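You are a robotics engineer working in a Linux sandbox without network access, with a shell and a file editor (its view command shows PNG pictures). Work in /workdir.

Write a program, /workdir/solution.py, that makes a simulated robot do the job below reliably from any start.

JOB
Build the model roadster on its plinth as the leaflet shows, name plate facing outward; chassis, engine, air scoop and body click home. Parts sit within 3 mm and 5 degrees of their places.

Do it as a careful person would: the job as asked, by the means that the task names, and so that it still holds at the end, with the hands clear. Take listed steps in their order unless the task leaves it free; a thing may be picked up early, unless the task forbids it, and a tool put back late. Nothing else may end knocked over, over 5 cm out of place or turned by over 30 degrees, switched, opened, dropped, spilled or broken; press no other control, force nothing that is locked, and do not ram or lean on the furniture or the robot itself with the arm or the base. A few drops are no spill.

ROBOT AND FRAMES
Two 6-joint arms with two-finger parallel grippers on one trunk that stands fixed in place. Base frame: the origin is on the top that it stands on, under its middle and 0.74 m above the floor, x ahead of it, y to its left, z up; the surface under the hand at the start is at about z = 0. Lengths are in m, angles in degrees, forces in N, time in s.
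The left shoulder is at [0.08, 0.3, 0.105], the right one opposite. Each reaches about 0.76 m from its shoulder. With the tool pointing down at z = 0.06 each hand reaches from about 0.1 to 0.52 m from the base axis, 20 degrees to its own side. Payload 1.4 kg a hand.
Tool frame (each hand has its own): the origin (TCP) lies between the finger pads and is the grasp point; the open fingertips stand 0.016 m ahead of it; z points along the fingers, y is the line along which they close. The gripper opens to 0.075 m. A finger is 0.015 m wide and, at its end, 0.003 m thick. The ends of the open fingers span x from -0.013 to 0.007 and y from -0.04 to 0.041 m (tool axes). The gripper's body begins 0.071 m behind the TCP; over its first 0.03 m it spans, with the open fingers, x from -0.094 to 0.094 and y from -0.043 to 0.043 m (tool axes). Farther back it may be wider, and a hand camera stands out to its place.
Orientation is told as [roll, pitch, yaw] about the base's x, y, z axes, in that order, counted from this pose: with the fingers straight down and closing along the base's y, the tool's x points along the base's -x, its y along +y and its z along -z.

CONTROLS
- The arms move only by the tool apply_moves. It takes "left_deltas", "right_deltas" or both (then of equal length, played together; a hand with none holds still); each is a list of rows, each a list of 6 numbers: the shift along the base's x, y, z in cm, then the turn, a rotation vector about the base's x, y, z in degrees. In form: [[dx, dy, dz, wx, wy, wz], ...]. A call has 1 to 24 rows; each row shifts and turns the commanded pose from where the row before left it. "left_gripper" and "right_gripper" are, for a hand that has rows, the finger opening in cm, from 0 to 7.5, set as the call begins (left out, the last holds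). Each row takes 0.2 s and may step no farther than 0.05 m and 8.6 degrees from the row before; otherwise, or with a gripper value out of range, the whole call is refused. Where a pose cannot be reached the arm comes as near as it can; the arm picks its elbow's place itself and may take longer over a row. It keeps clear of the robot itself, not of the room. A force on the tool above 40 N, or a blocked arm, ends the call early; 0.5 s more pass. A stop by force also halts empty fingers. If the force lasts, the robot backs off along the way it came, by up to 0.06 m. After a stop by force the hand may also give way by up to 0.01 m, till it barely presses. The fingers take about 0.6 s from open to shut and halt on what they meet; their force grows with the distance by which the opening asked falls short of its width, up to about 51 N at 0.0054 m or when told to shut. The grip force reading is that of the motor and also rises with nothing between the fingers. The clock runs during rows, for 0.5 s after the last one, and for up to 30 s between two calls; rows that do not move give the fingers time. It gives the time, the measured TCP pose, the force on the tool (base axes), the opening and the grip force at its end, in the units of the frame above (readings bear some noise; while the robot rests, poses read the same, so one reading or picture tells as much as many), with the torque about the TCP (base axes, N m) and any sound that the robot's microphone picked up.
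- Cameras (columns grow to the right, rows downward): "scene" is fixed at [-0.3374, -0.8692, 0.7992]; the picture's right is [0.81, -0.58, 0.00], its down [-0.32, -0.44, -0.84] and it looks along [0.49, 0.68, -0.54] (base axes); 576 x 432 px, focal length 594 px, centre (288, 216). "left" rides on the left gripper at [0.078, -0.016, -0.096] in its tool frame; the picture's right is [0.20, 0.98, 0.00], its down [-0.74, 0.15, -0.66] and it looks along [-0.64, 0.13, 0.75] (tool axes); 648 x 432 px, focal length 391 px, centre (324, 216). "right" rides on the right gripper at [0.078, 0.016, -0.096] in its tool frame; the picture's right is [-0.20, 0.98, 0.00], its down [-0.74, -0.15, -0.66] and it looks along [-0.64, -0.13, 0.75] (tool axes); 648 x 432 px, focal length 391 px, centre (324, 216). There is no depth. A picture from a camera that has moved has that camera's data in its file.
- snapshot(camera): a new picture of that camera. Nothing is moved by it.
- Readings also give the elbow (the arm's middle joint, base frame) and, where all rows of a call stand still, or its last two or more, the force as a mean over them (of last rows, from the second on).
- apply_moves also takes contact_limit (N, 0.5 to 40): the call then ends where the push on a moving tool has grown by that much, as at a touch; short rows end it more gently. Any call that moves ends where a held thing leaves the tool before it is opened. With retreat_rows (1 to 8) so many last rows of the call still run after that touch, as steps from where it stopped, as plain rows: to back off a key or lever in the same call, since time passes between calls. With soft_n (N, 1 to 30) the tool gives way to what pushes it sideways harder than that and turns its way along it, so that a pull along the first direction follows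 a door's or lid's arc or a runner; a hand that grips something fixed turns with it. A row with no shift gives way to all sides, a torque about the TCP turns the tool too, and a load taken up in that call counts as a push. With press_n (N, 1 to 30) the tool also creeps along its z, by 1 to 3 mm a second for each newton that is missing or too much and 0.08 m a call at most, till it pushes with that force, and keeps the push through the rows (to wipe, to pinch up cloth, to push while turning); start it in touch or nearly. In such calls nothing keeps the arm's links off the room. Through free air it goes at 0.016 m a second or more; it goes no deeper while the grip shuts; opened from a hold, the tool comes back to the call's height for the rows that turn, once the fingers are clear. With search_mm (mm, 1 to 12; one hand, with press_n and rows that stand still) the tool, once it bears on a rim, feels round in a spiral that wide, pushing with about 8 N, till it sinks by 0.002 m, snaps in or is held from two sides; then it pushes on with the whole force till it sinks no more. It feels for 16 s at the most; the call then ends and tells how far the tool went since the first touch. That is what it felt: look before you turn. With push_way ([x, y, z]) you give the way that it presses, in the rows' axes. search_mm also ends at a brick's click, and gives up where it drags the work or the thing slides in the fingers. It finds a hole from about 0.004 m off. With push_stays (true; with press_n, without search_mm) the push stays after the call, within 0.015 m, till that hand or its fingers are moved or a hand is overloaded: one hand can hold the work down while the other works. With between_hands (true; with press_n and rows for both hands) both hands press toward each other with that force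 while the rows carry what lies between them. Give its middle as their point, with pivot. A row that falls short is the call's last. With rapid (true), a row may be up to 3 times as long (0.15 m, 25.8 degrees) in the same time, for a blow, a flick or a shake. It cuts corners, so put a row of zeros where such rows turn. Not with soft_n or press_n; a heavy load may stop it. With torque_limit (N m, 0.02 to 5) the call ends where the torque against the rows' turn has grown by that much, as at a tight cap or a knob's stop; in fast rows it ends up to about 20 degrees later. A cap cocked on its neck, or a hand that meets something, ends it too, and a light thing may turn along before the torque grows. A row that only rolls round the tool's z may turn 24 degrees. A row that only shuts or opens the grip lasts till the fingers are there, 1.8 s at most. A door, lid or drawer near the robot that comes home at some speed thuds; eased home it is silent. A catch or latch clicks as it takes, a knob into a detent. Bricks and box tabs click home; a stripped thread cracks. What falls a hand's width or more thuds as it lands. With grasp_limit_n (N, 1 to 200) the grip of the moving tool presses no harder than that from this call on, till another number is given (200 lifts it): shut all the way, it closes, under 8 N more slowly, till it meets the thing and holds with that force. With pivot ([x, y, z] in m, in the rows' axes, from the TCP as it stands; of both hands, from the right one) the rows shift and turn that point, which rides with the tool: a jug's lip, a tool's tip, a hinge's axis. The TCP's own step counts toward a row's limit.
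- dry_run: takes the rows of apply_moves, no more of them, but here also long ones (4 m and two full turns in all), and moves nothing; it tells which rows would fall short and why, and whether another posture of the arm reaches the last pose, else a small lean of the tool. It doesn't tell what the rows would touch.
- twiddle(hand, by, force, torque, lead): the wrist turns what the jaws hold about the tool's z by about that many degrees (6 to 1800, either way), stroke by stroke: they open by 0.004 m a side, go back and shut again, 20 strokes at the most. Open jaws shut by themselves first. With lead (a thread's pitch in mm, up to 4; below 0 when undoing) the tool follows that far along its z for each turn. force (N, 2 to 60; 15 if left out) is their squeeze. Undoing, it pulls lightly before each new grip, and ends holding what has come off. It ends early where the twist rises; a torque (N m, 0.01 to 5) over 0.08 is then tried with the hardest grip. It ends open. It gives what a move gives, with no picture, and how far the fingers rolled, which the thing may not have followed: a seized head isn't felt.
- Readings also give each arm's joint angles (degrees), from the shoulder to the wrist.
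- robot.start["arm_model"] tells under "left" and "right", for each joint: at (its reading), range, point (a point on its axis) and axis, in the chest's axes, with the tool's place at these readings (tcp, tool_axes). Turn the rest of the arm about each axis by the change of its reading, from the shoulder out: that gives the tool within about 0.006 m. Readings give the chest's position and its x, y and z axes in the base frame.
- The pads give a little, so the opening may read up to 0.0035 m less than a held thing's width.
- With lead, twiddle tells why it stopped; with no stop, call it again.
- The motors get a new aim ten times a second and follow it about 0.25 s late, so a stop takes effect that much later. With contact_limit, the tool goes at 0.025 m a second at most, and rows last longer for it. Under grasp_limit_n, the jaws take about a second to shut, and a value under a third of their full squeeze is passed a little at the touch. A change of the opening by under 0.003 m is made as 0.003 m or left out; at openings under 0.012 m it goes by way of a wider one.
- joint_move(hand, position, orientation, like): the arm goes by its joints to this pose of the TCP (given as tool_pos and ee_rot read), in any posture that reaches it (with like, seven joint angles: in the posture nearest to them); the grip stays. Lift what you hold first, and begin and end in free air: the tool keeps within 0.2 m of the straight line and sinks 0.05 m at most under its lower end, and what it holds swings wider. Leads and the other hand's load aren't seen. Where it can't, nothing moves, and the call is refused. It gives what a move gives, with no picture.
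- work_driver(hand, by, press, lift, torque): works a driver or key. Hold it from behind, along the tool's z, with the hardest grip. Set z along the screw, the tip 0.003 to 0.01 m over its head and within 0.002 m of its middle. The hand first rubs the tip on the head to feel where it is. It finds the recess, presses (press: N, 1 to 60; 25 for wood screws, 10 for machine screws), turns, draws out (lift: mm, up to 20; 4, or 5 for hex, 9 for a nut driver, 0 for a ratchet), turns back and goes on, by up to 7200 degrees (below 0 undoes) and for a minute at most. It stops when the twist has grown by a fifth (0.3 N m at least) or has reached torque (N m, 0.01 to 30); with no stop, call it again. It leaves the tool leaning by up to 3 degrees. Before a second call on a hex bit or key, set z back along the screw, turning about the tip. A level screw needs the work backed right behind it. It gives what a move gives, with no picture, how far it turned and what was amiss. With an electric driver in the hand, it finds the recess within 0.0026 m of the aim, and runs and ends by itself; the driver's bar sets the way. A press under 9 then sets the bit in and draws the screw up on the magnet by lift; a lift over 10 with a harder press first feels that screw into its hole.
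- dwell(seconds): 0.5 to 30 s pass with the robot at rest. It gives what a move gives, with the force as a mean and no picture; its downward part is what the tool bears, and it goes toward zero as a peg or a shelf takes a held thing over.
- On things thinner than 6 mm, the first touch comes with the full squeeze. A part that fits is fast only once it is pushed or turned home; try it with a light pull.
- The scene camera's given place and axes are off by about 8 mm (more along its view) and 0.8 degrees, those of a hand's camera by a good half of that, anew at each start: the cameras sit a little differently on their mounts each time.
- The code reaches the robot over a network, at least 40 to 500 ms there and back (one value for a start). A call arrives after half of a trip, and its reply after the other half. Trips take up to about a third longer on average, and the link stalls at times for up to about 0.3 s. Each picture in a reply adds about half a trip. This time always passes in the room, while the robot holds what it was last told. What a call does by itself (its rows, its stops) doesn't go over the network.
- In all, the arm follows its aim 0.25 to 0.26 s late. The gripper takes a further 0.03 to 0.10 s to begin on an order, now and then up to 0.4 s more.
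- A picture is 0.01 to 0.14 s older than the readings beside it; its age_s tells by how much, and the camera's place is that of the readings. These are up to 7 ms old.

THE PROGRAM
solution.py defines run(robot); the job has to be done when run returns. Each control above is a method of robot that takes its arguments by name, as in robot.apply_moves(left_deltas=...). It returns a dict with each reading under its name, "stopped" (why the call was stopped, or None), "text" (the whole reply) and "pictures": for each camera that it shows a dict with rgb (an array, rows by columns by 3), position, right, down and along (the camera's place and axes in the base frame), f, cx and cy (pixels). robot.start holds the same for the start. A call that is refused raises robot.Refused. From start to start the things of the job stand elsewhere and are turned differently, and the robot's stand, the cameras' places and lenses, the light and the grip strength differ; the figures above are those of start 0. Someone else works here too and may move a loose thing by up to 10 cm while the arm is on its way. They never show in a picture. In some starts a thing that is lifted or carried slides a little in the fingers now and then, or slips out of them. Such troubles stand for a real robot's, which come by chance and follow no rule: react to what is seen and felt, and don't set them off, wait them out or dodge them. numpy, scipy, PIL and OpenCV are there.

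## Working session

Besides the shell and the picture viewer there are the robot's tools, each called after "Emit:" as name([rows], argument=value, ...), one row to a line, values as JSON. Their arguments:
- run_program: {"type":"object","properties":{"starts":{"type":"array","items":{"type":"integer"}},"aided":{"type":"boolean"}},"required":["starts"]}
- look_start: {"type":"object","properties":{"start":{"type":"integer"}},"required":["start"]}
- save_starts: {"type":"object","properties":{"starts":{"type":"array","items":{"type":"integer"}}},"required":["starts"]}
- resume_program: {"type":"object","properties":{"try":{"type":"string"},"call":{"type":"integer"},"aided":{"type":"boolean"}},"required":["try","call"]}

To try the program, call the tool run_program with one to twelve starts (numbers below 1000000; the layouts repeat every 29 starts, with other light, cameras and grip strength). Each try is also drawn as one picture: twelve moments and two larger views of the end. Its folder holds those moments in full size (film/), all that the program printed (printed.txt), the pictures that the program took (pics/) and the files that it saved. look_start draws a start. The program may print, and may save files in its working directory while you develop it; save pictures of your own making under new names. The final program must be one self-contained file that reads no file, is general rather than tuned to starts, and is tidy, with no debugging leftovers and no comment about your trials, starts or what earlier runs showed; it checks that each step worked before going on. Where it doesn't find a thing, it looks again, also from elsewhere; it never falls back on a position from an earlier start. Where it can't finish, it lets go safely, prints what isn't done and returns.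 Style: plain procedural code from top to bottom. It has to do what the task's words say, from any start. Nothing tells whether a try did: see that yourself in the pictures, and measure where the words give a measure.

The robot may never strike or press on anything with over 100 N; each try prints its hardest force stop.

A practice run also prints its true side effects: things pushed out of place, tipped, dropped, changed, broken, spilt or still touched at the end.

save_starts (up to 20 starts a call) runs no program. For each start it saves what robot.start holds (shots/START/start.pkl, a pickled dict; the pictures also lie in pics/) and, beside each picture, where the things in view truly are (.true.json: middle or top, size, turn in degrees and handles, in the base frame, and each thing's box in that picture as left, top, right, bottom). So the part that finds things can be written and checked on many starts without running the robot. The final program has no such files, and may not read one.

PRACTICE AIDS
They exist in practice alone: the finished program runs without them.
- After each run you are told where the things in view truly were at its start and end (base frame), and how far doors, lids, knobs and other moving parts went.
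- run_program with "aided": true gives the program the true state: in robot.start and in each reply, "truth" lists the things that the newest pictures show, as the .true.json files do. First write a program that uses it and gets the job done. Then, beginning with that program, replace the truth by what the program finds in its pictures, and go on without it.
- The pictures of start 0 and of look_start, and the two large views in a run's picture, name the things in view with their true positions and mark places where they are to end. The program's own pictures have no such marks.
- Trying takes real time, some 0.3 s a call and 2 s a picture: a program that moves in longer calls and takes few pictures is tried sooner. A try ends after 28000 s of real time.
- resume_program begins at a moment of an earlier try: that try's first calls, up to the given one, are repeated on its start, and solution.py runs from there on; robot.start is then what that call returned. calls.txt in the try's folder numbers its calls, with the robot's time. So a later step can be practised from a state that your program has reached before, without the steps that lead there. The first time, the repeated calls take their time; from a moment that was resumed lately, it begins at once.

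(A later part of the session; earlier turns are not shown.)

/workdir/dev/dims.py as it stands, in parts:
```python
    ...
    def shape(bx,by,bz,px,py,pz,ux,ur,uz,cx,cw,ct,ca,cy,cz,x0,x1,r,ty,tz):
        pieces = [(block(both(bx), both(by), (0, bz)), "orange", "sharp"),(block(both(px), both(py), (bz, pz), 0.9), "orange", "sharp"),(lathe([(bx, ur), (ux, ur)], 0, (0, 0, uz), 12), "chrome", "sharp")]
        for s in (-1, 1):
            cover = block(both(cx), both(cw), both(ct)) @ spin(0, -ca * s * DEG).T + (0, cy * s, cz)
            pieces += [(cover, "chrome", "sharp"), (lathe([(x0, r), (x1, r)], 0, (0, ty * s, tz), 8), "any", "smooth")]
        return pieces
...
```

```bash
cd /workdir; cat src/90_work.py dev/tail.py dev/lib.py dev/ed.py
```

```text
# ---------------------------------------------------------------- taking, carrying and fitting parts

def turned_weights(R, weights):
    """Weights given in the axes of R, in the outer axes."""
    return block_diag(R, R) @ weights @ block_diag(R, R).T


def carried(arm):
    """Bring the pose of the part in the hand up to date, and give it."""
    arm["load"]["pose"] = tool_now(arm) @ arm["held"]
    return arm["load"]["pose"]


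def see_load(arm, leg, picture):
    """Find in a picture how the part sits in the fingers, where it may have slid or turned. Tells whether it was seen."""
    thing, tool = arm["load"], tool_at(arm, picture["angles"])
    pinch = tool @ pose(p=(0, 0, 0.016 - leg["bite"]))
    group = [(thing["model"], inv(pinch) @ tool @ arm["held"])]
    fits = []
    for slid in (0, 3, 6, 9):
        weights = turned_weights(pinch[:3, :3], belief((2, 0.4, 1.5 if slid else 0.25), (0.7, 4, 0.7)))
        for x, tilt in ((0, 0), (-3, 0), (3, 0), (0, -10), (0, 10), (0, -20), (0, 20)):
            begin = pinch @ pose(spin(1, tilt * DEG), (x * MM, 0, slid * MM))
            T, found, _ = fit(group, begin, [picture], (), weights, None, (3, 1.5, 1), 250)
            shift, angle = apart(T, pinch)
            fits.append((found - 0.05 * (slid > 0) - 0.008 * shift / MM - 0.004 * angle / DEG, found, T))
        _, found, T = max(fits, key=lambda option: option[0])
        if found > 0.7:
            break
    note("load", thing, picture, T @ group[0][1], found, between(pinch, T) @ block_diag(pinch[:3, :3], pinch[:3, :3]))
    if found > 0.45:
        arm["held"] = inv(tool) @ T @ group[0][1]
    carried(arm)
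    return found > 0.45


def take(world, thing, leg):
    """Grip a part and lift it. Tells whether it is in the hand."""
    arm, grasp = leg["arm"], leg["grasp"]
    if not park(world, other_arm(world, arm)):
        return False
    if not travel(world, arm, angles_for(arm, backed(thing["pose"] @ grasp, STAND_OFF)), leg["wide"]):
        return False
    before = thing["pose"]
    if refit(world, [thing], snap(arm), belief((2, 2, 0.4), (0.7, 0.7, 3))) < 0.5:
        return False
    tool = like(thing["model"], thing["pose"], before) @ grasp
    if not (glide(arm, backed(tool, 0.014), 0.008) and settle(arm, backed(tool, 0.014)) and glide(arm, tool) and settle(arm, tool, MM, 2)):
        glide(arm, backed(tool_now(arm), STAND_OFF))
        return False
    taken = inv(tool_now(arm)) @ tool
    set_fingers(arm, 0)
    set_fingers(arm, 0)
    note("gripped", arm, leg, taken)
    slip = between(np.eye(4), taken) * (1, 0, 1, 0, 1, 0)
    arm.update(load=thing, width=leg["width"], held=nudged(np.eye(4), slip) @ inv(grasp))
    for rise, step in ((0.015, 0.003), (0.02, 0.008)):
        if holding(arm):
            glide(arm, shifted(tool_now(arm), rise * UP), step)
    if not holding(arm):
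        let_go(world, arm, leg["wide"])
        return False
    see_load(arm, leg, snap(arm))
    return True


def let_go(world, arm, opening):
    """Open the fingers where they are and draw them away."""
    thing = arm["load"]
    thing["pose"] = lowered(thing["model"], carried(arm), relief(world["things"]))[0]
    arm["load"] = None
    drive(arm, [arm["angles"] + arm["bias"]])
    set_fingers(arm, opening)
    away = tool_now(arm)
    glide(arm, backed(away, 0.015))
    glide(arm, backed(away, STAND_OFF), 0.01)


def tool_for(arm, T):
    """The tool pose that brings the part in the hand to pose T."""
    return like(arm["load"]["model"], T, carried(arm)) @ inv(arm["held"])


def bring(world, arm, T):
    """Carry the part in the hand to pose T. Tells whether it got there."""
    return holding(arm) and travel(world, arm, angles_for(arm, T @ inv(arm["held"]))) and holding(arm)


def lay_down(world, leg, places):
    """Put the part in the hand down in the first of these poses that it can be brought to."""
    arm = leg["arm"]
    for T in places:
        if bring(world, arm, shifted(T, 0.025 * UP)):
            see_load(arm, leg, snap(arm))
            settle(arm, tool_for(arm, shifted(T, 0.01 * UP)))
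            glide(arm, tool_for(arm, shifted(T, -0.0015 * UP)), 0.003)
            break
    let_go(world, arm, leg["wide"])


def place_for(world, step):
    """Where a step's part belongs, going by where the thing lies that it goes on."""
    _, on, place, _, _ = step
    base = next(thing for thing in car_of(world) if thing["kind"] == on)
    return base["pose"] @ pose(p=np.subtract(place, base["built"][2] if base["built"] else 0) * MM)


def hover(world, leg, step, offset):
    """Hold the part so many mm off its place and take both in again. Tells whether it got there and both were seen."""
    arm = leg["arm"]
    if not (settle(arm, tool_for(arm, place_for(world, step) @ pose(p=np.multiply(offset, MM))), 1.5 * MM, 2) and holding(arm)):
        return False
    picture = snap(arm)
    return see_load(arm, leg, picture) and refit_car(world, picture)


def shortfall(arm, goal):
    """The step from its goal to where the part in the hand is."""
    return between(goal, like(arm["load"]["model"], carried(arm), goal))


def bear_down(arm, goal, force, sway=0):
    """Press the part in the hand down in the bearing of its goal, working it round by so many mm. Gives its height over the goal."""
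    model, here = arm["load"]["model"], carried(arm)
    goal_here = like(model, goal, here)
    here = pose(goal_here[:3, :3], np.r_[(goal_here if sway else here)[:2, 3], here[2, 3]])
    twist = min(sway * MM / model["radius"] / 4, 2.5 * DEG)
    moves = [np.r_[sway * MM * np.cos(a), sway * MM * np.sin(a), 0, 0, 0, twist * np.sin(2 * a)]
             for a in np.arange(11 if sway else 0) * 45 * DEG + CHANCE.uniform(0, 2 * np.pi)]
    push(arm, [nudged(here, move) @ inv(arm["held"]) for move in moves + [np.zeros(6)]], force, here[:3, 3])
    note("down", arm, shortfall(arm, goal), force, sway)
    return shortfall(arm, goal)[2]


def learn_from_touch(arm, rise):
    """A touch tells the part's height better than the camera does: move it so much higher along the line of sight."""
    ray = unit(middle_of(arm["load"]) - (tool_now(arm) @ arm["mount"])[:3, 3])
    arm["held"] = inv(tool_now(arm)) @ shifted(carried(arm), ray * rise / min(ray[2], -0.6))


def insert(world, leg, step, attempt):
    """Lower the part in the hand into its place and push it home. Tells whether it went home."""
    arm, (_, _, _, depth, clicks) = leg["arm"], step
    goal, deep = place_for(world, step), max(0.5 * depth + 0.6 * clicks, 2.4) * MM
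    dither = min(attempt // 2, 3) * 0.5 * MM * spin(2, attempt * 137 * DEG)[0]
    settle(arm, tool_for(arm, shifted(goal, (depth + 2.5) * MM * UP + dither)), 0.7 * MM)
    note("hover", shortfall(arm, goal))
    glide(arm, tool_for(arm, shifted(goal, dither)), 0.002)
    note("down", arm, shortfall(arm, goal), 0, 0)
    high = bear_down(arm, goal, 3)
    if high > (depth + 4) * MM:
        return False
    if high > deep:
        learn_from_touch(arm, 0.7 * ((depth - 0.5) * MM - high))
    for force, sway in ((3, 5), (2, 7), (2.5, 10)):
        if holding(arm) and high > deep and not arm["clicked"]:
            high = bear_down(arm, goal, force, sway)
    if clicks:
        for force in (7, 12, 17, 22, 27, 33) if high < deep else (9, 17) * (attempt % 3 == 2):
            if holding(arm) and not arm["clicked"]:
                bear_down(arm, goal, force)
    elif holding(arm) and high < deep:
        bear_down(arm, goal, 6)
    bear_down(arm, goal, 1)
    return arm["clicked"] if clicks else high < deep


def sits(world, thing, step):
    off, angle = gap_between(thing["model"], thing["pose"], place_for(world, step))
    return off < 2.3 * MM and angle < 4.5 * DEG


def in_place(world, thing, step, picture):
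    """Whether a part sits in its place, going by this picture and in doubt by two more."""
    model, plinth, views = thing["model"], world["plinth"], []
    while picture:
        refit_car(world, picture)
        views.append((picture, inv(plinth["pose"]) @ picture["pose"]))
        goal, pictures = place_for(world, step), [dict(view, pose=plinth["pose"] @ L) for view, L in views]
        others = bodies(car_of(world), [thing])
        fits = [fit([(model, np.eye(4))], shifted(goal, high * MM * UP), pictures, others, belief(2, 4), None, (3, 1.5, 1), 300)
                for high in (0, step[3] - 1)]
        thing["pose"], found, _ = fits[int(fits[1][1] > fits[0][1] + 0.03)]
        note("check", world, thing, pictures, goal, [f[1] for f in fits])
        if found > 0.5 and sits(world, thing, step):
            return True
        picture = len(views) < 3 and look_at(world, thing, pictures)
    return False


def mount(world, thing, leg, step):
    """Fit the part in the hand to the car. Tells whether it sits in its place."""
    arm, (kind, _, place, depth, clicks) = leg["arm"], step
    aside = {"seat": (0, 4 * np.sign(place[1])), "body": (-4, 0)}.get(kind)
    stops = [(*aside, high) for high in (46, 30, depth + 6)] if aside else [(0, 0, depth + 20)]
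    arm["clicked"] = False
    if bring(world, arm, shifted(leg["target"], place_for(world, step)[:3, :3] @ stops[0] * MM)):
        for attempt in range(10 * all(hover(world, leg, step, stop) for stop in stops)):
            if not hover(world, leg, step, (0, 0, depth + 5)):
                break
            if insert(world, leg, step, attempt):
                let_go(world, arm, leg["loose"])
                return clicks or in_place(world, thing, step, snap(arm))
            glide(arm, shifted(tool_now(arm), 0.006 * UP))
        if holding(arm):
            glide(arm, shifted(tool_now(arm), (stops[0][2] * MM - shortfall(arm, place_for(world, step))[2]) * UP))
    lay_down(world, leg, [leg["origin"]])
    survey_again(world)
    return False


def locate(world, step):
    """A loose part for this step, looked at from near by; None if there is none to be seen."""
    for round_ in range(5):
        if round_:
            survey_again(world)
        loose = [thing for thing in world["things"] if thing["kind"] == step[0] and not thing["built"]]
        for thing in sorted(loose, key=lambda thing: apart(thing["pose"], place_for(world, step))[0]):
            if inspect(world, thing):
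                world["in_vain"] = []
                return thing
            world["in_vain"].append(middle_of(thing))
    return None


def work_on(world, thing, step):
    """Carry a part to its place, or to a lay-by on the way there. Tells whether it now sits in its place."""
    if not step[4] and sits(world, thing, step):
        return True
    leg = plan(world, thing, place_for(world, step))
    note("plan", thing, leg)
    if leg is None:
        survey_again(world)
    elif take(world, thing, leg):
        if leg["final"]:
            return mount(world, thing, leg, step)
        lay_down(world, leg, [leg["target"], leg["origin"]])
    return False


def steps_left(world):
    return [step for step in STEPS if all(thing["built"] != step for thing in world["things"])]


def check_car(world):
    """Look again at the parts that merely sit on the car; any that has come off is loose again."""
    for thing in car_of(world)[1:]:
        step = thing["built"]
        if not step[4] and "axle" not in step[0]:
            if in_place(world, thing, step, look_at(world, thing)):
                thing["pose"] = place_for(world, step)
            else:
                thing["built"] = None
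                note("OFF", step[0])


def run(robot):
    world = first_survey(robot)
    tries = dict.fromkeys(STEPS, 0)
    while steps_left(world):
        step = steps_left(world)[0]
        tries[step] += 1
        thing = locate(world, step) if tries[step] <= 10 else None
        if thing is None:
            break
        if work_on(world, thing, step):
            thing.update(pose=place_for(world, step), built=step)
            note("DONE", step[0])
        if [left[0] for left in steps_left(world)[:1]] in ([], ["body"]):
            check_car(world)
    for arm in world["arms"]:
        park(world, arm)
    left = [step[0] for step in steps_left(world)]
    print("Not done: " + ", ".join(left) if left else "The roadster is built.")


# ======== dev
import pickle,time,os
np.set_printoptions(precision=1,suppress=True,linewidth=200)
SC=np.r_[[MM]*3,[DEG]*3]
_L=open('log.txt','w');_n=[0];_W={}
def log(*a):
    r=_W.get('robot');print(f"[{_W.get('calls',0)} {time.process_time():.0f}s]",*a,file=_L,flush=True)
def draw(pic,things,others=(),size=420,pad=25):
    im=(255*(pic['rgb'][:,:,::-1]/255.)**.7).astype(np.uint8)
    P=[project(pic,carry(T,m['edge'][outline(pic,m,T,list(things)+list(others),1200)]))[0] for m,T in things]
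    A=np.vstack([project(pic,carry(T,m['corners']))[0] for m,T in things]).clip(0,(647,431))
    x0,y0=np.maximum(A.min(0)-pad,0).astype(int);x1,y1=(A.max(0)+pad).astype(int);im=im[y0:y1,x0:x1]
    sc=size/max(im.shape[:2]);im=cv2.resize(im,None,fx=sc,fy=sc,interpolation=cv2.INTER_CUBIC)
    for k,p in enumerate(P):
        for u,v in ((p-[x0,y0]+.5)*sc-.5): cv2.circle(im,(int(u*16),int(v*16)),6,[(0,255,0),(255,0,255),(0,255,255),(255,255,0)][k%4],-1,cv2.LINE_8,4)
    return cv2.rotate(im,cv2.ROTATE_180)
def save(tag,im):
    _n[0]+=1;os.makedirs('o',exist_ok=True);cv2.putText(im,f'{_n[0]} {tag}',(3,14),0,.45,(0,0,0),3);cv2.putText(im,f'{_n[0]} {tag}',(3,14),0,.45,(0,255,255));cv2.imwrite(f'o/{_n[0]:03d}.jpg',im,[1,92]);return f'#{_n[0]}'
def slim(p): return dict({k:p[k] for k in('pose','f','centre','opening','angles')},rgb=cv2.imencode('.png',p['rgb'])[1],hand=p['arm']['hand'],grey=p['arm']['grey'],mount=p['arm']['mount'])
def dump(**k):
    k['errors']={a['hand']:a['errors'] for a in _W['world']['arms']};k['things']=[{a:b for a,b in t.items() if a!='model'} for t in _W['world']['things']];pickle.dump(k,open(f'o/{_n[0]:03d}.pkl','wb'))
def odd(text): return [l for l in text.split('\n') if l and not l.startswith(('left_','right_','clock','chest')) and 'allow a turn' not in l and 'stops so far' not in l]
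def where(m,T): return (carry(T,m['middle'])/MM).round(),'yaw',round(heading(T)/DEG),'up',T[2,:3].round(2).tolist()
def note(tag,*a):
    if tag=='inspect':
        th,views,found,raw=a;T=found[0][2];ims=[draw(v,[(th['model'],T)],size=260,pad=12) for v in views]
        s=save(th['kind'],np.hstack([np.pad(i,((0,262-i.shape[0]),(0,2),(0,0))) for i in ims]));dump(tag=tag,kind=th['kind'],pics=[slim(v) for v in raw],T=T,T0=th['pose'])
        log('inspect',th['kind'],s,*where(th['model'],T),[(round(float(w),2),int(gap_between(th['model'],B,T)[1]/DEG)) for w,_,B in found[:4]],round(found[0][1],1))
    elif tag=='refit':
        things,pic,T,found,others=a;D=T@inv(things[0]['pose']);s=save('refit '+things[0]['kind'],draw(pic,[(t['model'],D@t['pose']) for t in things],others,600 if things[0]['kind']=='plinth' else 420));dump(tag=tag,pics=[slim(pic)],T=T,kinds=[t['kind'] for t in things])
        log('  refit',things[0]['kind'],s,round(found,2),between(things[0]['pose'],T)/SC)
    elif tag=='load':
        th,pic,T,found,d=a;s=save('load',draw(pic,[(th['model'],T)],pad=45));dump(tag=tag,pics=[slim(pic)],T=T,kind=th['kind']);log('  load',s,round(found,2),d/SC)
    elif tag=='gripped': log('  gripped',round(a[0]['opening']/MM,1),'of',round(a[1]['width']/MM,1),between(np.eye(4),a[2])/SC)
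    elif tag=='hover': log('  hover',a[0]/SC)
    elif tag=='down': log('  down',a[2],a[3],a[1]/SC,round(a[0]['opening']/MM,1))
    elif tag=='survey': _W['world']=a[0];log('survey',[(t['kind'][:5],*(middle_of(t)[:2]/MM).round().astype(int).tolist()) for t in a[0]['things'] if not t['built']])
    elif tag=='plan':
        th,leg=a;tl=lambda T:int(np.arccos(np.clip(-(T@leg['grasp'])[2,2],-1,1))/DEG)
        log('PLAN',th['kind'],*(['none'] if leg is None else [leg['arm']['hand'],'final' if leg['final'] else ('lay-by',where(th['model'],leg['target'])),'width',round(leg['width']/MM),'tilt',tl(th['pose']),tl(leg['target']),'cost',round(float(leg['cost']),1)]))
    elif tag=='check':
        world,th,pics,goal,fs=a;s=save('check',draw(pics[-1],[(th['model'],th['pose'])],bodies(car_of(world))));dump(tag=tag,pics=[slim(p) for p in pics],T=th['pose'],kind=th['kind'],goal=goal)
        log('  check',s,np.round(fs,2).tolist(),between(goal,like(th['model'],th['pose'],goal))/SC)
    else: log(tag,*a)
class Proxy:
    def __init__(s,r): s.r=r;s.start=r.start;s.Refused=r.Refused
    def __getattr__(s,n):
        def f(*a,**k):
            r=getattr(s.r,n)(*a,**k);_W['calls']=_W.get('calls',0)+1
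            _W['pics']=_W.get('pics',0)+(n=='snapshot')
            if _W['pics']>280: raise StopIteration
            if n!='snapshot' and (odd(r['text']) or r['stopped']): log('   !!',odd(r['text']),r['stopped'])
            if r.get('truth'): _W['truth']=r['truth']
            return r
        return f
_run=run
def run(robot):
    try: _run(Proxy(robot))
    except StopIteration: log('CAPPED')
    except Exception:
        import traceback;log(traceback.format_exc());raise
    log('END',_W['pics']);cv2.imwrite('end.jpg',robot.snapshot(camera='scene')['pictures']['scene']['rgb'][:,:,::-1])
import sys,pickle,glob,os
sys.path.insert(0,'/workdir/dev')
for f in sorted(glob.glob('/workdir/src/*.py')): exec(compile(open(f).read(),f,'exec'))
from mont import mont
rx=lambda a:spin(0,a);ry=lambda a:spin(1,a);rz=lambda a:spin(2,a)
np.set_printoptions(precision=3,suppress=True,linewidth=200)
def rundir(run): return sorted(glob.glob(f'/workdir/runs/{run}*'))[0]
def load(run,k): return pickle.load(open(rundir(run)+f'/snap{k:03d}.pkl','rb'))
def nsnap(run): return len(glob.glob(rundir(run)+'/snap*.pkl'))
def mkpic(d,cam=None):
    cam=cam or d['cam'];p=d['pictures'][cam]
    R=Rotation.from_matrix(np.c_[p['right'],p['down'],p['along']]).as_matrix()
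    rgb=p['rgb'];tone=cv2.GaussianBlur((np.sqrt(rgb/255.)*255*256).astype(np.uint16),(0,0),0.6)
    free=np.zeros(rgb.shape[:2],bool);free[3:-3,3:-3]=True
    if cam!='scene':
        m=np.zeros(rgb.shape[:2],np.uint8)
        polys=[[(195,140),(245,160),(275,432),(0,432),(0,380)],[(410,105),(460,110),(648,290),(648,432),(460,432)],[(0,360),(648,360),(648,432),(0,432)]]
        for q in polys: cv2.fillPoly(m,[np.array(q)],1)
        if cam=='left': m=m[:,::-1]
        free&=m==0
    return dict(pose=pose(R,p['position']),f=p['f'],centre=np.array([p['cx']-.5,p['cy']-.5]),rgb=rgb,tone=tone,free=free,grain=1.0,cam=cam,d=d)
def truth(d,name):
    return [t for t in d['truth'] if t['name']==name]
def overlay(pic,things,scale=2,crop=True,pad=15,rot=True,others=(),text=None):
    im=(255*(pic['rgb'][:,:,::-1]/255.)**.7).astype(np.uint8)
    P=[project(pic,carry(T,m['edge'][outline(pic,m,T,list(things)+list(others),3000)]))[0] for m,T in things]
    A=np.vstack(P) if P else np.zeros((0,2))
    x0=y0=0
    if crop and len(A):
        x0,y0=np.maximum(A.min(0)-pad,0).astype(int);x1,y1=(A.max(0)+pad).astype(int);im=im[y0:y1,x0:x1]
    if scale>20: scale=scale/max(im.shape[:2])
    im=cv2.resize(im,None,fx=scale,fy=scale,interpolation=cv2.INTER_CUBIC)
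    cols=[(0,255,0),(255,0,255),(0,255,255),(255,255,0),(0,0,255),(255,128,0)]
    for k,p in enumerate(P):
        for u,v in ((p-[x0,y0]+.5)*scale-.5): cv2.circle(im,(int(round(u*16)),int(round(v*16))),10 if scale>2.5 else 4,cols[k%6],-1,cv2.LINE_8 if scale<=2.5 else cv2.LINE_AA,4)
    if rot and pic['cam']!='scene': im=cv2.rotate(im,cv2.ROTATE_180)
    if text is not None: cv2.putText(im,str(text),(3,15),0,.5,(0,0,0),3);cv2.putText(im,str(text),(3,15),0,.5,(0,255,255))
    return im
def rectify(pic,T,xr,yr,res=6,grid=10):
    # plane z=0 of T, ranges in mm
    xs=np.arange(xr[0],xr[1],1/res);ys=np.arange(yr[1],yr[0],-1/res)
    X,Y=np.meshgrid(xs,ys);P=carry(T,np.stack([X,Y,0*X],-1)*MM)
    im=sample(np.ascontiguousarray(pic['rgb'][:,:,::-1]),project(pic,P)[0]);im=(255*(im/255.)**.7).astype(np.uint8)
    for x in range(int(np.ceil(xr[0]/grid))*grid,int(xr[1]),grid):
        u=int((x-xr[0])*res);im[::4,u]=(0,255,255);cv2.putText(im,str(x),(u+1,10),0,.35,(0,255,0))
    for y in range(int(np.ceil(yr[0]/grid))*grid+grid*(yr[0]%grid==0),int(yr[1]),grid):
        v=int((yr[1]-y)*res);im[v,::4]=(0,255,255);cv2.putText(im,str(y),(1,v-1),0,.35,(0,255,0))
    return im

NAMES={'model plinth':'plinth','thin-tyred axle':'front axle','fat-tyred axle':'rear axle','model radiator':'radiator','bucket seat':'seat','spare wheel':'spare wheel','model windscreen':'windscreen','name plate':'name plate','model chassis':'chassis','model engine':'engine','air scoop':'air scoop','roadster body':'body','chassis parts board':'chassis board','coach parts board':'coach board','roadster leaflet':'leaflet'}
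def survey_data(d):
    D=pickle.load(open(d+'/data.pkl','rb'));tr={}
    for r in D:
        r['shot']['rgb']=cv2.imdecode(r['shot']['rgb'],1)
        for t in r['truth'] or []:
            if t['name'] in NAMES: tr[(t['name'],tuple(np.round(t['centre'],2)))]=dict(t,kind=NAMES[t['name']])
    arms={r['hand']:dict(hand=r['hand'],side=SIDES[r['hand']],errors=np.zeros(24),read_mount=r['read_mount'],mount=r['read_mount'],white=None) for r in D}
    return D,arms,list(tr.values())
def truth_pose(t,M):
    R=rz(t['yaw']*DEG);return pose(R,np.array(t['centre'])-R@M['middle'])
SC=np.r_[[MM]*3,[DEG]*3]
def calibrated(d):
    D,arms,tr=survey_data(d);cal,marks=pickle.load(open(d+'/truecal.pkl','rb'))
    for h,(e,m) in cal.items(): arms[h].update(errors=e,mount=m)
    pics=[dict(new_picture(arms[r['hand']],r['shot'],r['opening']),cam=r['hand'],r=r) for r in D]
    MID={'plinth':[0,-.0075,0],'chassis board':[0,0,0],'coach board':[0,0,0]};A=[];B=[]
    for t in tr:
        if t['kind'] in MID: A.append(t['centre'][:2]);B.append(carry(marks[t['kind']],MID[t['kind']])[:2])
    A=np.array(A);B=np.array(B);a=A-A.mean(0);b=B-B.mean(0);yaw=np.arctan2((a[:,0]*b[:,1]-a[:,1]*b[:,0]).sum(),(a*b).sum())
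    G=pose(rz(yaw));G[:2,3]=B.mean(0)-G[:2,:2]@A.mean(0)
    return arms,tr,pics,marks,G
RUNS=sorted(glob.glob('/workdir/runs/009*')+glob.glob('/workdir/runs/010*'))
def leaflet_pose(t):
    R=rz((t['yaw']+90)*DEG);return pose(R,np.array([*t['centre'][:2],0])-R@[.0965,0,0])
def sample(image, pixels):
    """Image values at pixels given as rows by columns by 2."""
    pixels = np.asarray(pixels, np.float32)
    return cv2.remap(image, pixels[..., 0], pixels[..., 1], cv2.INTER_LINEAR, borderMode=cv2.BORDER_REPLICATE)


def note(*a): pass
def restore(run,n):
    d=pickle.load(open(rundir(run)+f'/o/{n:03d}.pkl','rb'));things=[dict(t,model=KIT[t['kind']]) for t in d['things']]
    arms={h:dict(hand=h,side=s,errors=USUAL_ERRORS,opening=.075,load=None,barred=[],bias=np.zeros(6)) for h,s in SIDES.items()}
    for h,e in d.get('errors',{}).items(): arms[h]['errors']=e
    for a in arms.values(): a['angles']=a['aim']=mirrored(a,PARK)
    pics=[]
    for p in d['pics']:
        a=arms[p['hand']];a.update(grey=p['grey'],mount=p['mount']);rgb=cv2.imdecode(p['rgb'],1)
        q=dict(p,arm=a,rgb=rgb,grain=1.0,tone=cv2.GaussianBlur(TONES[rgb],(0,0),0.6),cam=p['hand']);q['free']=beside_gripper(q);pics.append(q)
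    return d,dict(arms=list(arms.values()),things=things,plinth=things[2],in_vain=[]),pics
import json
def run_pics(run,n):
    """all hand pictures of a run, with the calibration of dump n"""
    d,w,_=restore(run,n);rd=rundir(run);out=[]
    for k in sorted(glob.glob(rd+'/o/*.pkl')):
        e=pickle.load(open(k,'rb'))
        for p in e['pics']:
            a=w['arms'][p['hand']=='right'];a.update(grey=p['grey'],mount=p['mount'])
        if all('grey' in a for a in w['arms']): break
    for a in w['arms']:
        j=json.load(open(rd+f"/pics/000_{a['hand']}.json"));s=a['side']
        st=pickle.load(open(f"/workdir/shots/{rd.split('start')[-1]}/start.pkl",'rb'))
        a['read_mount']=inv(read_pose(st,a['hand']))@camera_pose(st['pictures'][a['hand']])
        a.setdefault('mount',a['read_mount']);a.setdefault('grey',w['arms'][0].get('grey'))
    def get(f):
        a=w['arms'][f.endswith('right.png')];j=json.load(open(f[:-3]+'json'));rgb=cv2.imread(f)[:,:,::-1].copy()
        ang=solve(a['side'],camera_pose(j)@inv(a['read_mount']))
        p=dict(arm=a,angles=ang,opening=.075,rgb=rgb,f=j['f'],centre=np.array([j['cx'],j['cy']])-.5,pose=tool_at(a,ang)@a['mount'],tone=cv2.GaussianBlur(TONES[rgb],(0,0),.6),cam=a['hand']);p['free']=beside_gripper(p);return p
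    return w,[f for f in sorted(glob.glob(rd+'/pics/*.png')) if 'scene' not in f][2:],get
def sub(path, old, new):
    path='/workdir/'+path; s=open(path).read(); assert s.count(old)==1,(path,old,s.count(old)); open(path,'w').write(s.replace(old,new))
def subfn(path,name,new):
    import re
    path='/workdir/'+path; s=open(path).read(); i=s.index('def '+name+'('); m=re.search(r'\n\n\n(?=\S)|\n\n(?=[A-Z])|\Z',s[i:])
    j=i+m.start(); open(path,'w').write(s[:i]+new.strip('\n')+(s[j:] if s[j:] else '\n'))
```

```bash
cd /workdir; cat sm.py; python sm.py 022; ls runs | tail -20; df -h /workdir | tail -1
```

```text
import sys,glob,re
for r in sys.argv[1:]:
  for d in sorted(glob.glob(f'/workdir/runs/{r}*')):
    out=[];cur=''
    for l in open(d+'/log.txt'):
        m=re.match(r'\[(\d+) (\d+)s\] (.*)',l)
        if not m: cur+=' ?'+l.strip()[:80];continue
        c,t,x=m.groups();x=x.strip()
        if x.startswith('survey'): cur+='S'
        elif x.startswith('inspect'): cur+='i'
        elif x.startswith('PLAN'): cur+='[none]' if 'none' in x else '['+('L' if ' left ' in x else 'R')+('~' if 'lay-by' in x else '')+re.search(r'width (\d+)',x)[1]+' '+'/'.join(re.search(r'tilt (\d+) (\d+)',x).groups())+']'
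        elif x.startswith('gripped'): cur+='g'
        elif x.startswith('hover'): cur+='v'
        elif x.startswith('down') and int(x.split()[2]): cur+='w'
        elif x.startswith('check'): cur+='c'
        elif x.startswith('OFF'): cur+='<'+x+'>'
        elif x.startswith('!!'):
            x=re.sub(r"'stops so far[^']*',? ?",'',x).replace(', ]',']')
            if x.endswith("[] None"): continue
            cur+='*' if x.endswith("snap'] None") else '{'+c+' '+x[4:60]+'}'
        elif x.startswith('DONE'): out.append(f'{x[5:9]}@{c}:{cur}');cur=''
        elif x.startswith('END'): out.append(f'{cur} END {c}c {x[4:]}p {t}s')
        elif x.startswith(('CAPPED','Trace')): cur+=x[:6]
    print(d.split('/')[-1],' '.join(out))
022_start1 rear@74:Si[L6 0/0]gvc fron@107:i[L6 0/0]gvc chas@174:i[L~50 7/7]gi[L50 0/0]gv* engi@212:i[L35 0/0]gv* radi@248:i[L11 0/0]gvc air @285:ii[L14 2/0]gv* seat@323:i[L7 0/0]gvwc seat@431:i[R~20 0/0]gi[L~10 52/37]gi[L7 29/59]gv{430 "left hand out of reach, approached as far as the arm ca}c body@484:ccci[L58 0/0]gv* spar@562:i[L30 15/15]gvccci[L30 5/14]gvc wind@602:i[L4 10/7]gvwwc name@643:i[R4 7/7]gvc cccccc END 657c 153p 229s
022_start10 rear@69:Si[L6 0/0]gvc fron@103:i[L6 0/0]gvc i[L~50 3/0]gi[L50 0/0]{148 "left hand out of reach, approached as far as the arm ca}i[L50 0/0]{166 "left hand out of reach, approached as far as the arm ca}i[L50 0/0]{182 "left hand out of reach, approached as far as the arm ca}i[L50 0/0]{199 "left hand out of reach, approached as far as the arm ca}i[L50 0/0]{217 "left hand out of reach, approached as far as the arm ca}i[L50 0/0]{234 "left hand out of reach, approached as far as the arm ca}i[L50 0/0]{250 "left hand out of reach, approached as far as the arm ca}i[L50 0/0]{266 "left hand out of reach, approached as far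 as the arm ca}i[L50 0/0]{283 "left hand out of reach, approached as far as the arm ca} END 286c 74p 50s
022_start12 rear@72:Si[L6 5/15]gvc fron@111:i[L6 2/0]gvc chas@146:i[L50 0/0]gv* engi@182:i[L36 0/0]gvww* radi@220:i[L30 0/1]gvwc air @344:ii[none]Si[L~15 7/7]gii[R22 30/60]gvw* seat@385:i[R7 15/14]gvc seat@426:i[L7 29/30]gvc body@478:cccci[R58 7/7]gv* spar@518:i[R30 14/14]gvwwcc wind@556:i[R4 6/8]gvc name@591:i[R4 15/14]gvc ccccccc END 607c 155p 148s
022_start17 rear@75:Si[L6 6/0]gvc fron@109:i[L6 1/0]gvc chas@154:i[L50 0/0]gvw* engi@192:i[L35 0/1]gv* radi@229:i[L30 0/0]gvc iSSS END 335c 103p 56s
022_start18 rear@75:Si[L6 1/14]gvc fron@109:i[L6 2/0]gvc chas@149:i[L50 0/0]gv* engi@395:i[L36 4/15]gvvwwvwvvvwvwvvvwwSi[L36 8/22]gvww* ii[none]Si[none]Sii[none]Si[none]Sii[none]Si[none]Si[none]Si[none]Sii[none]Si[none]S END 845c 270p 209s
022_start2 rear@72:Si[L6 2/0]gvc fron@104:i[L6 0/0]gvc chas@141:i[L50 0/0]gv* engi@178:i[L36 0/0]gv* radi@219:i[L11 0/0]gvwwc air @402:ii[L14 0/0]i[L14 0/0]i[L14 0/0]ii[L~22 0/0]gii[L22 37/52]gvww{320 "left hand out of reach, approached as far as the arm ca}{321 "left hand out of reach, approached as far as the arm ca}{322 "left hand out of reach, approached as far as the arm ca}{328 'stopped in row 20 (left hand): the force on the tool pa}Si[L22 37/52]gv* seat@510:i[R~20 0/0]gi[L~20 52/37]gi[R7 14/15]gvwc seat@553:i[L7 0/0]gvwwc body@622:cccci[R58 7/7]gvvww* spar@660:i[R30 5/7]gvwc wind@699:i[L4 15/15]gvc name@738:i[R4 7/7]gvwc cccccc END 751c 183p 196s
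022_start4 rear@77:Si[L6 1/14]gvc fron@112:i[L6 0/0]gvc chas@153:i[L50 14/15]gv* engi@195:i[L36 7/7]gvw* radi@290:i[L~30 5/9]gi[L~30 37/52]gi[R30 7/7]gvc air @332:ii[L22 7/7]gvww* seat@403:i[R~7 0/0]gi[L7 30/60]gvc seat@473:i[R~7 0/0]gi[R7 22/22]gvc body@527:ccci[R58 14/15]gv* spar@560:i[R30 22/22]gvc wind@597:i[R4 14/15]gvwc name@639:i[R4 14/14]gvwc ccccccc END 657c 150p 163s
022_start9 rear@75:Si[L6 3/15]gvc fron@112:i[L6 2/0]gvc chas@150:i[L50 10/7]gv* engi@189:i[L35 0/0]gv* radi@228:i[L11 8/7]gvc air @265:i[L14 7/7]gv* seat@341:i[R~7 5/14]gi[R7 15/14]gvwc seat@388:i[R7 15/14]gvwc body@439:ccci[R58 15/14]gv* spar@482:i[R30 14/15]gvwcc i[R4 15/15]gvwwwvwwwvwwwvwwwvwwwvwwwvwwwvwwwvwwwvwwwSii[none]Sii[none]Sii[none]Sii[none]Si[none]Si[none]SiCAPPED END 969c 281p 227s
017_start3
017_start5
017_start6
017_start9
018_start6
019_start0
019_start6
020_start0
020_start6
021_start6
022_start1
022_start10
022_start12
022_start17
022_start18
022_start2
022_start4
022_start9
023_start0
024_start18
/dev/vda        252G  4.3G   77G   6% /
```

```bash
cd /workdir; grep -n "windscreen\|name plate" runs/022_start9/log.txt | head -20; tail -80 runs/022_start9/log.txt | cut -c1-170
```

```text
206:[490 92s] inspect windscreen #107 [ 465. -254.   22.] yaw 178 up [-0.1, 0.01, 1.0] [(1.4, 0), (1.08, 2), (0.93, 6), (0.88, 179)] 2.0
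207:[490 92s] PLAN windscreen right final width 4 tilt 15 15 cost 1.1
208:[492 93s]   refit windscreen #108 0.62 [ 1.  -0.4 -0.  -0.1 -0.3 -0.5]
305:[673 119s] inspect windscreen #133 [ 478. -253.    8.] yaw 134 up [1.0, -0.0, -0.05] [(0.34, 0), (0.28, 179), (-0.09, 73), (-0.27, 100)] 3.6
306:[677 122s] inspect windscreen #134 [ 478. -252.    8.] yaw 129 up [1.0, -0.0, -0.03] [(0.51, 0), (0.45, 179), (0.05, 152), (0.04, 16)] 5.9
307:[677 125s] PLAN windscreen none
309:[717 134s] inspect windscreen #135 [ 478. -253.    8.] yaw -166 up [1.0, 0.07, -0.04] [(0.38, 0), (0.32, 179), (0.22, 176), (0.05, 141)] 3.6
310:[721 136s] inspect windscreen #136 [ 480. -249.    8.] yaw 171 up [1.0, 0.02, -0.02] [(0.44, 0), (0.39, 179), (0.37, 4), (0.23, 172)] 5.9
311:[721 139s] PLAN windscreen none
313:[761 149s] inspect windscreen #137 [ 478. -254.    8.] yaw -167 up [1.0, 0.07, -0.04] [(0.34, 0), (0.32, 178), (0.06, 42), (-0.14, 101)] 3.6
314:[765 150s] inspect windscreen #138 [ 477. -253.    7.] yaw -156 up [1.0, 0.06, -0.02] [(0.49, 0), (0.45, 179), (0.18, 10), (0.02, 142)] 5.9
315:[765 153s] PLAN windscreen none
317:[805 163s] inspect windscreen #139 [ 478. -254.    8.] yaw -168 up [1.0, 0.07, -0.04] [(0.31, 0), (0.28, 179), (0.11, 158), (0.08, 177)] 3.6
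318:[809 165s] inspect windscreen #140 [ 477. -252.    8.] yaw 166 up [1.0, 0.01, -0.01] [(0.45, 0), (0.44, 179), (0.03, 17), (0.02, 22)] 5.9
319:[809 167s] PLAN windscreen none
321:[853 183s] inspect windscreen #141 [391. -12.  82.] yaw -65 up [1.0, -0.03, 0.06] [(1.14, 0), (0.98, 179), (0.89, 162), (0.58, 103)] 0.4
322:[853 207s] PLAN windscreen none
324:[897 217s] inspect windscreen #142 [ 476. -256.    8.] yaw 122 up [1.0, -0.02, -0.07] [(0.47, 0), (0.33, 179), (0.22, 176), (0.15, 79)] 3.4
325:[897 219s] PLAN windscreen none
327:[937 226s] inspect windscreen #143 [ 472. -260.    8.] yaw -162 up [1.0, 0.01, -0.01] [(0.23, 0), (0.2, 178), (0.17, 177), (0.16, 178)] 3.5
[555 101s]   refit plinth #121 0.58 [-0.6 -0.6 -0.  -0.1 -0.   0.6]
[558 101s]   hover [ 0.3  0.5 10.5  0.1 -0.2 -0. ]
[559 101s]   down 0 0 [ 0.3  0.7  9.2  0.6 -0.6 -0.3] 2.9
[560 101s]   down 3 0 [ 0.3  0.1  8.9  0.1 -0.1 -0.3] 2.9
[561 101s]   down 3 5 [ 0.7  0.2  8.9  0.4 -0.6 -0.3] 2.9
[562 101s]   down 2 7 [ 1.5 -0.3  9.  -0.2 -0.8 -0.5] 2.9
[563 101s]   down 2.5 10 [ 1.2 -0.6  8.3 -0.4 -0.2 -0.5] 2.9
[564 101s]   down 1 0 [ 1.2 -0.5  8.7 -0.3 -0.2 -0.2] 2.9
[568 101s]   load #122 0.68 [0.1 0.  0.  0.3 0.1 0.1]
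[568 102s]   refit plinth #123 0.57 [-0.5 -0.8  0.3 -0.  -0.1 -0.1]
[568 102s]   hover [ 1.1  0.  10.3 -0.5  0.  -0.2]
[569 102s]   down 0 0 [ 1.2  1.1  9.2  0.9 -0.7 -0.1] 2.9
[570 102s]   down 3 0 [ 1.   0.5  8.8  0.2  0.1 -0.2] 2.9
[571 102s]   down 3 5 [ 1.   1.1  8.5 -0.   0.4 -0.2] 2.9
[572 103s]   down 2 7 [ 1.8 -0.8  8.7  0.1 -0.8 -0.3] 2.9
[573 103s]   down 2.5 10 [ 1.6 -1.5  8.4 -0.1 -0.8 -0.5] 2.9
[574 103s]   down 1 0 [ 0.8 -0.9  8.6 -0.1 -0.4 -0.2] 2.9
[577 103s]   load #124 0.69 [ 0.   0.  -0.  -0.1 -0.3 -0.2]
[577 104s]   refit plinth #125 0.57 [-1.6 -1.  -0.3  0.2 -0.   1. ]
[580 104s]   hover [ 1.4 -0.6 12.6  0.3 -0.5 -0. ]
[581 104s]   down 0 0 [ 2.2  0.9  8.9  0.7 -0.7 -0.3] 2.9
[582 104s]   down 3 0 [ 1.9  0.6  8.3  0.   0.2 -0.2] 2.9
[583 104s]   down 3 5 [ 1.8  0.6  8.6  0.5 -0.7  0.1] 2.9
[584 104s]   down 2 7 [ 1.5  1.5  8.7  0.4 -0.1  0.2] 2.9
[585 104s]   down 2.5 10 [ 1.3  1.   8.7  0.4 -0.2 -0.1] 2.9
[586 104s]   down 1 0 [ 1.5  1.2  9.2  0.1  0.2 -0.1] 2.9
[589 104s]   load #126 0.68 [ 0.   0.  -0.  -0.1 -0.3 -0. ]
[589 106s]   refit plinth #127 0.57 [-0.5  0.3  0.2  0.1 -0.1  0.2]
[592 106s]   hover [ 1.4  0.8 11.1 -0.2 -0.4 -0.3]
[593 106s]   down 0 0 [ 2.1  1.6  8.2 -0.  -0.5 -0.5] 2.9
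[594 106s]   down 3 0 [ 1.7  1.5  8.1 -0.3 -0.  -0.4] 2.9
[595 106s]   down 3 5 [ 1.2  1.5  8.  -0.3  0.  -0.2] 2.9
[596 106s]   down 2 7 [ 1.2  1.6  8.2 -0.2  0.1 -0.2] 2.9
[597 106s]   down 2.5 10 [ 1.6  0.2  8.3 -0.1 -0.9 -0.3] 2.9
[598 106s]   down 1 0 [ 2.1  0.   8.5 -0.3 -0.  -0. ] 2.9
[600 106s]   load #128 0.72 [ 4.1 -0.1  0.   0.1  1.9 -0.1]
[600 107s]   refit plinth #129 0.57 [ 0.2 -1.  -0.2  0.   0.1  0.4]
[603 107s]   hover [ 0.6 -2.2  8.8 -0.5  0.3 -0.2]
[604 107s]   down 0 0 [ 0.8 -1.8  6.3 -0.3  0.2 -0.2] 2.9
[605 107s]   down 3 0 [ 0.6 -2.   6.2 -0.2  0.1 -0.1] 2.9
[606 107s]   down 3 5 [ 0.2 -3.5  6.7 -0.7 -0.2 -0.2] 2.9
[607 108s]   down 2 7 [-0.  -2.9  6.9 -0.4 -0.1 -0.6] 2.9
[608 108s]   down 2.5 10 [ 0.1 -2.5  6.9 -0.5 -0.5 -0.6] 2.9
[609 108s]   down 1 0 [ 0.1 -2.6  7.  -0.4 -0.4 -0.5] 2.9
[612 108s]   load #130 0.73 [ 1.2 -0.1  0.   0.2  0.7 -0.1]
[612 109s]   refit plinth #131 0.58 [-0.5  0.2 -0.2 -0.1  0.   0.2]
[615 109s]   hover [-0.4 -1.6 10.9 -0.3 -0.3 -0.2]
[616 109s]   down 0 0 [ 0.1 -0.4  6.8  0.7 -0.1 -0. ] 2.9
[617 109s]   down 3 0 [ 0.9 -1.6  6.8  0.2 -0.1 -0.3] 2.9
[618 109s]   down 3 5 [ 0.4 -2.9  6.8 -0.1  0.6 -0.8] 2.9
[619 109s]   down 2 7 [ 0.1 -2.5  7.  -0.2  1.  -0.6] 2.9
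[620 109s]   down 2.5 10 [ 0.2 -2.1  7.  -0.3  0.8 -0.6] 2.9
[621 109s]   down 1 0 [ 0.3 -2.1  7.1 -0.   0.4 -0.6] 2.9
[625 110s]   load #132 0.7 [-0.4  0.1 -0.  -0.1  0.4  0.3]
[667 118s] survey [('chass', 373, 237), ('coach', 385, -305), ('plint', 355, -4), ('leafl', 618, -36), ('name ', 462, -358), ('winds', 480, -255)]
[673 119s] inspect windscreen #133 [ 478. -253.    8.] yaw 134 up [1.0, -0.0, -0.05] [(0.34, 0), (0.28, 179), (-0.09, 73), (-0.27, 100)] 3.6
[677 122s] inspect windscreen #134 [ 478. -252.    8.] yaw 129 up [1.0, -0.0, -0.03] [(0.51, 0), (0.45, 179), (0.05, 152), (0.04, 16)] 5.9
[677 125s] PLAN windscreen none
[711 133s] survey [('chass', 372, 237), ('coach', 385, -305), ('plint', 355, -4), ('leafl', 618, -36), ('name ', 463, -358), ('winds', 474, -247)]
[717 134s] inspect windscreen #135 [ 478. -253.    8.] yaw -166 up [1.0, 0.07, -0.04] [(0.38, 0), (0.32, 179), (0.22, 176), (0.05, 141)] 3.6
[721 136s] inspect windscreen #136 [ 480. -249.    8.] yaw 171 up [1.0, 0.02, -0.02] [(0.44, 0), (0.39, 179), (0.37, 4), (0.23, 172)] 5.9
[721 139s] PLAN windscreen none
[755 147s] survey [('chass', 373, 237), ('coach', 385, -305), ('plint', 355, -4), ('leafl', 618, -36), ('name ', 463, -358), ('winds', 473, -249)]
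[761 149s] inspect windscreen #137 [ 478. -254.    8.] yaw -167 up [1.0, 0.07, -0.04] [(0.34, 0), (0.32, 178), (0.06, 42), (-0.14, 101)] 3.6
[765 150s] inspect windscreen #138 [ 477. -253.    7.] yaw -156 up [1.0, 0.06, -0.02] [(0.49, 0), (0.45, 179), (0.18, 10), (0.02, 142)] 5.9
[765 153s] PLAN windscreen none
[799 161s] survey [('chass', 372, 237), ('coach', 385, -305), ('plint', 355, -4), ('leafl', 618, -36), ('name ', 463, -358), ('winds', 479, -256)]
[805 163s] inspect windscreen #139 [ 478. -254.    8.] yaw -168 up [1.0, 0.07, -0.04] [(0.31, 0), (0.28, 179), (0.11, 158), (0.08, 177)] 3.6
[809 165s] inspect windscreen #140 [ 477. -252.    8.] yaw 166 up [1.0, 0.01, -0.01] [(0.45, 0), (0.44, 179), (0.03, 17), (0.02, 22)] 5.9
[809 167s] PLAN windscreen none
[843 180s] survey [('chass', 372, 237), ('coach', 385, -305), ('plint', 355, -4), ('leafl', 618, -36), ('name ', 463, -358), ('winds', 404, -25)]
[853 183s] inspect windscreen #141 [391. -12.  82.] yaw -65 up [1.0, -0.03, 0.06] [(1.14, 0), (0.98, 179), (0.89, 162), (0.58, 103)] 0.4
[853 207s] PLAN windscreen none
[887 215s] survey [('chass', 372, 237), ('coach', 385, -305), ('plint', 355, -4), ('leafl', 618, -36), ('name ', 463, -359), ('winds', 468, -248)]
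[897 217s] inspect windscreen #142 [ 476. -256.    8.] yaw 122 up [1.0, -0.02, -0.07] [(0.47, 0), (0.33, 179), (0.22, 176), (0.15, 79)] 3.4
[897 219s] PLAN windscreen none
[931 225s] survey [('chass', 372, 237), ('coach', 385, -305), ('plint', 355, -4), ('leafl', 618, -36), ('name ', 464, -359), ('winds', 473, -248)]
[937 226s] inspect windscreen #143 [ 472. -260.    8.] yaw -162 up [1.0, 0.01, -0.01] [(0.23, 0), (0.2, 178), (0.17, 177), (0.16, 178)] 3.5
[969 227s] CAPPED
[969 227s] END 281
```

```bash
cd /workdir; sed -n 205,232p runs/022_start9/log.txt | cut -c1-170; cd dev; cat mont.py; cat s6.py; python - <<'E'
import cv2,numpy as np
from mont import mont
ims=[cv2.imread(f'/workdir/runs/022_start9/o/{n:03d}.jpg') for n in (108,109,110,112,114,128,130,132)]
ims=[cv2.resize(i,None,fx=400/max(i.shape[:2]),fy=400/max(i.shape[:2])) for i in ims]
ims=[np.pad(i,((0,402-i.shape[0]),(0,402-i.shape[1]),(0,0))) for i in ims]
cv2.imwrite('/tmp/a.png',np.vstack([np.hstack(ims[:4]),np.hstack(ims[4:])]))
E
```

```text
[482 89s] DONE spare wheel
[490 92s] inspect windscreen #107 [ 465. -254.   22.] yaw 178 up [-0.1, 0.01, 1.0] [(1.4, 0), (1.08, 2), (0.93, 6), (0.88, 179)] 2.0
[490 92s] PLAN windscreen right final width 4 tilt 15 15 cost 1.1
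[492 93s]   refit windscreen #108 0.62 [ 1.  -0.4 -0.  -0.1 -0.3 -0.5]
[498 93s]   gripped 2.9 of 3.8 [ 0.5  0.  -1.   0.2  0.1 -0.1]
[501 93s]   load #109 0.6 [0.1 0.  0.  0.8 7.5 0.9]
[504 94s]   load #110 0.68 [0.2 0.1 0.  1.2 7.7 0.9]
[504 95s]   refit plinth #111 0.61 [ 2.2  0.5 -0.4 -0.2  0.2  0.5]
[506 96s]   load #112 0.66 [ 0.5  0.1 -0.  -0.4  8.6  0.5]
[506 97s]   refit plinth #113 0.61 [-0.6 -0.2  0.1 -0.2 -0.   0. ]
[509 97s]   hover [-0.2  0.1 14.5  0.2 -0.1 -0.3]
[510 97s]   down 0 0 [ 1.9  2.3  8.6  0.6 -0.4 -0.3] 2.9
[511 97s]   down 3 0 [ 1.5  2.   8.4  0.3  0.  -0.3] 2.9
[512 97s]   down 3 5 [ 0.6  2.4  8.1  0.4  0.1 -0.1] 2.9
[513 97s]   down 2 7 [-1.3  1.3  6.2  0.4  0.4 -0. ] 2.9
[514 97s]   down 2.5 10 [-1.7  1.1  6.1  0.4  0.6 -0. ] 2.9
[515 97s]   down 1 0 [-2.   1.6  6.8  0.2  0.5  0.1] 2.9
[519 97s]   load #114 0.64 [-0.8 -0.8 -0.   0.5  1.4  0. ]
[519 98s]   refit plinth #115 0.6 [-0.3 -0.6  0.   0.1 -0.1  0.5]
[522 98s]   hover [-0.5  0.1 10.1 -0.   0.4  0. ]
[523 98s]   down 0 0 [ 0.3  1.1  8.8  0.5 -0.3  0.1] 2.9
[524 98s]   down 3 0 [-0.1  0.9  9.   0.3 -0.1  0.1] 2.9
[525 98s]   down 3 5 [-0.5  1.8  8.3  0.4 -0.1  0.1] 2.9
[526 98s]   down 2 7 [-1.2  1.   8.9  0.5  0.2  0.1] 2.9
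[527 98s]   down 2.5 10 [-2.4 -0.5  8.4  0.3  0.4  0. ] 2.9
[528 98s]   down 1 0 [-2.1 -0.4  8.8  0.4  0.2  0.1] 2.9
[531 98s]   load #116 0.68 [-2.8 -0.5 -0.   0.4  1.  -0.2]
[531 99s]   refit plinth #117 0.59 [-0.2  0.7 -0.2  0.1 -0.   0.3]
import sys,cv2,numpy as np
def mont(files,out,cols=2,scale=1.0):
    ims=[cv2.imread(f) if isinstance(f,str) else f for f in files]
    if scale!=1: ims=[cv2.resize(i,None,fx=scale,fy=scale,interpolation=cv2.INTER_CUBIC if scale>1 else cv2.INTER_AREA) for i in ims]
    h=max(i.shape[0] for i in ims); w=max(i.shape[1] for i in ims)
    rows=(len(ims)+cols-1)//cols
    M=np.zeros((rows*h,cols*w,3),np.uint8)
    for k,i in enumerate(ims): M[k//cols*h:k//cols*h+i.shape[0],k%cols*w:k%cols*w+i.shape[1]]=i
    cv2.imwrite(out,M)
if __name__=='__main__':
    mont(sys.argv[4:],sys.argv[1],int(sys.argv[2]),float(sys.argv[3]))
from lib import *
# load picture with load and car drawn, zoomed about the load
ims=[]
for a in sys.argv[1:]:
    r,n=a.split(':');n=int(n);d,w,pics=restore(r,n);p=pics[0];m=KIT[d['kind']]
    d2,w2,_=restore(r,n+1);D=d2['T']@inv(w2['plinth']['pose']);car=[(t['model'],D@t['pose']) for t in car_of(w2)]
    A=project(p,carry(d['T'],m['corners']))[0];c=A.mean(0);h=max(np.ptp(A,axis=0).max()*.6+25,60)
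    x0,y0=(c-h-[0,15]).clip(0).astype(int);x1,y1=(c+h-[0,15]).astype(int);S=7*60/h*.6
    for draw_ in (0,1):
        im=cv2.resize((255*(p['rgb'][y0:y1,x0:x1,::-1]/255.)**.6).astype(np.uint8),None,fx=S,fy=S,interpolation=cv2.INTER_CUBIC)
        al=[(m,d['T'])]+car
        for k,(mm,T) in enumerate(al if draw_ else []):
            for u,v in (project(p,carry(T,mm['edge'][outline(p,mm,T,al,3000)]))[0]-[x0,y0]+.5)*S-.5: cv2.circle(im,(int(u*16),int(v*16)),10,(0,255,0) if k==0 else (255,255,0),-1,cv2.LINE_8,4)
        ims.append(cv2.rotate(im,cv2.ROTATE_180))
mont(ims,'/tmp/m.png',4)
```

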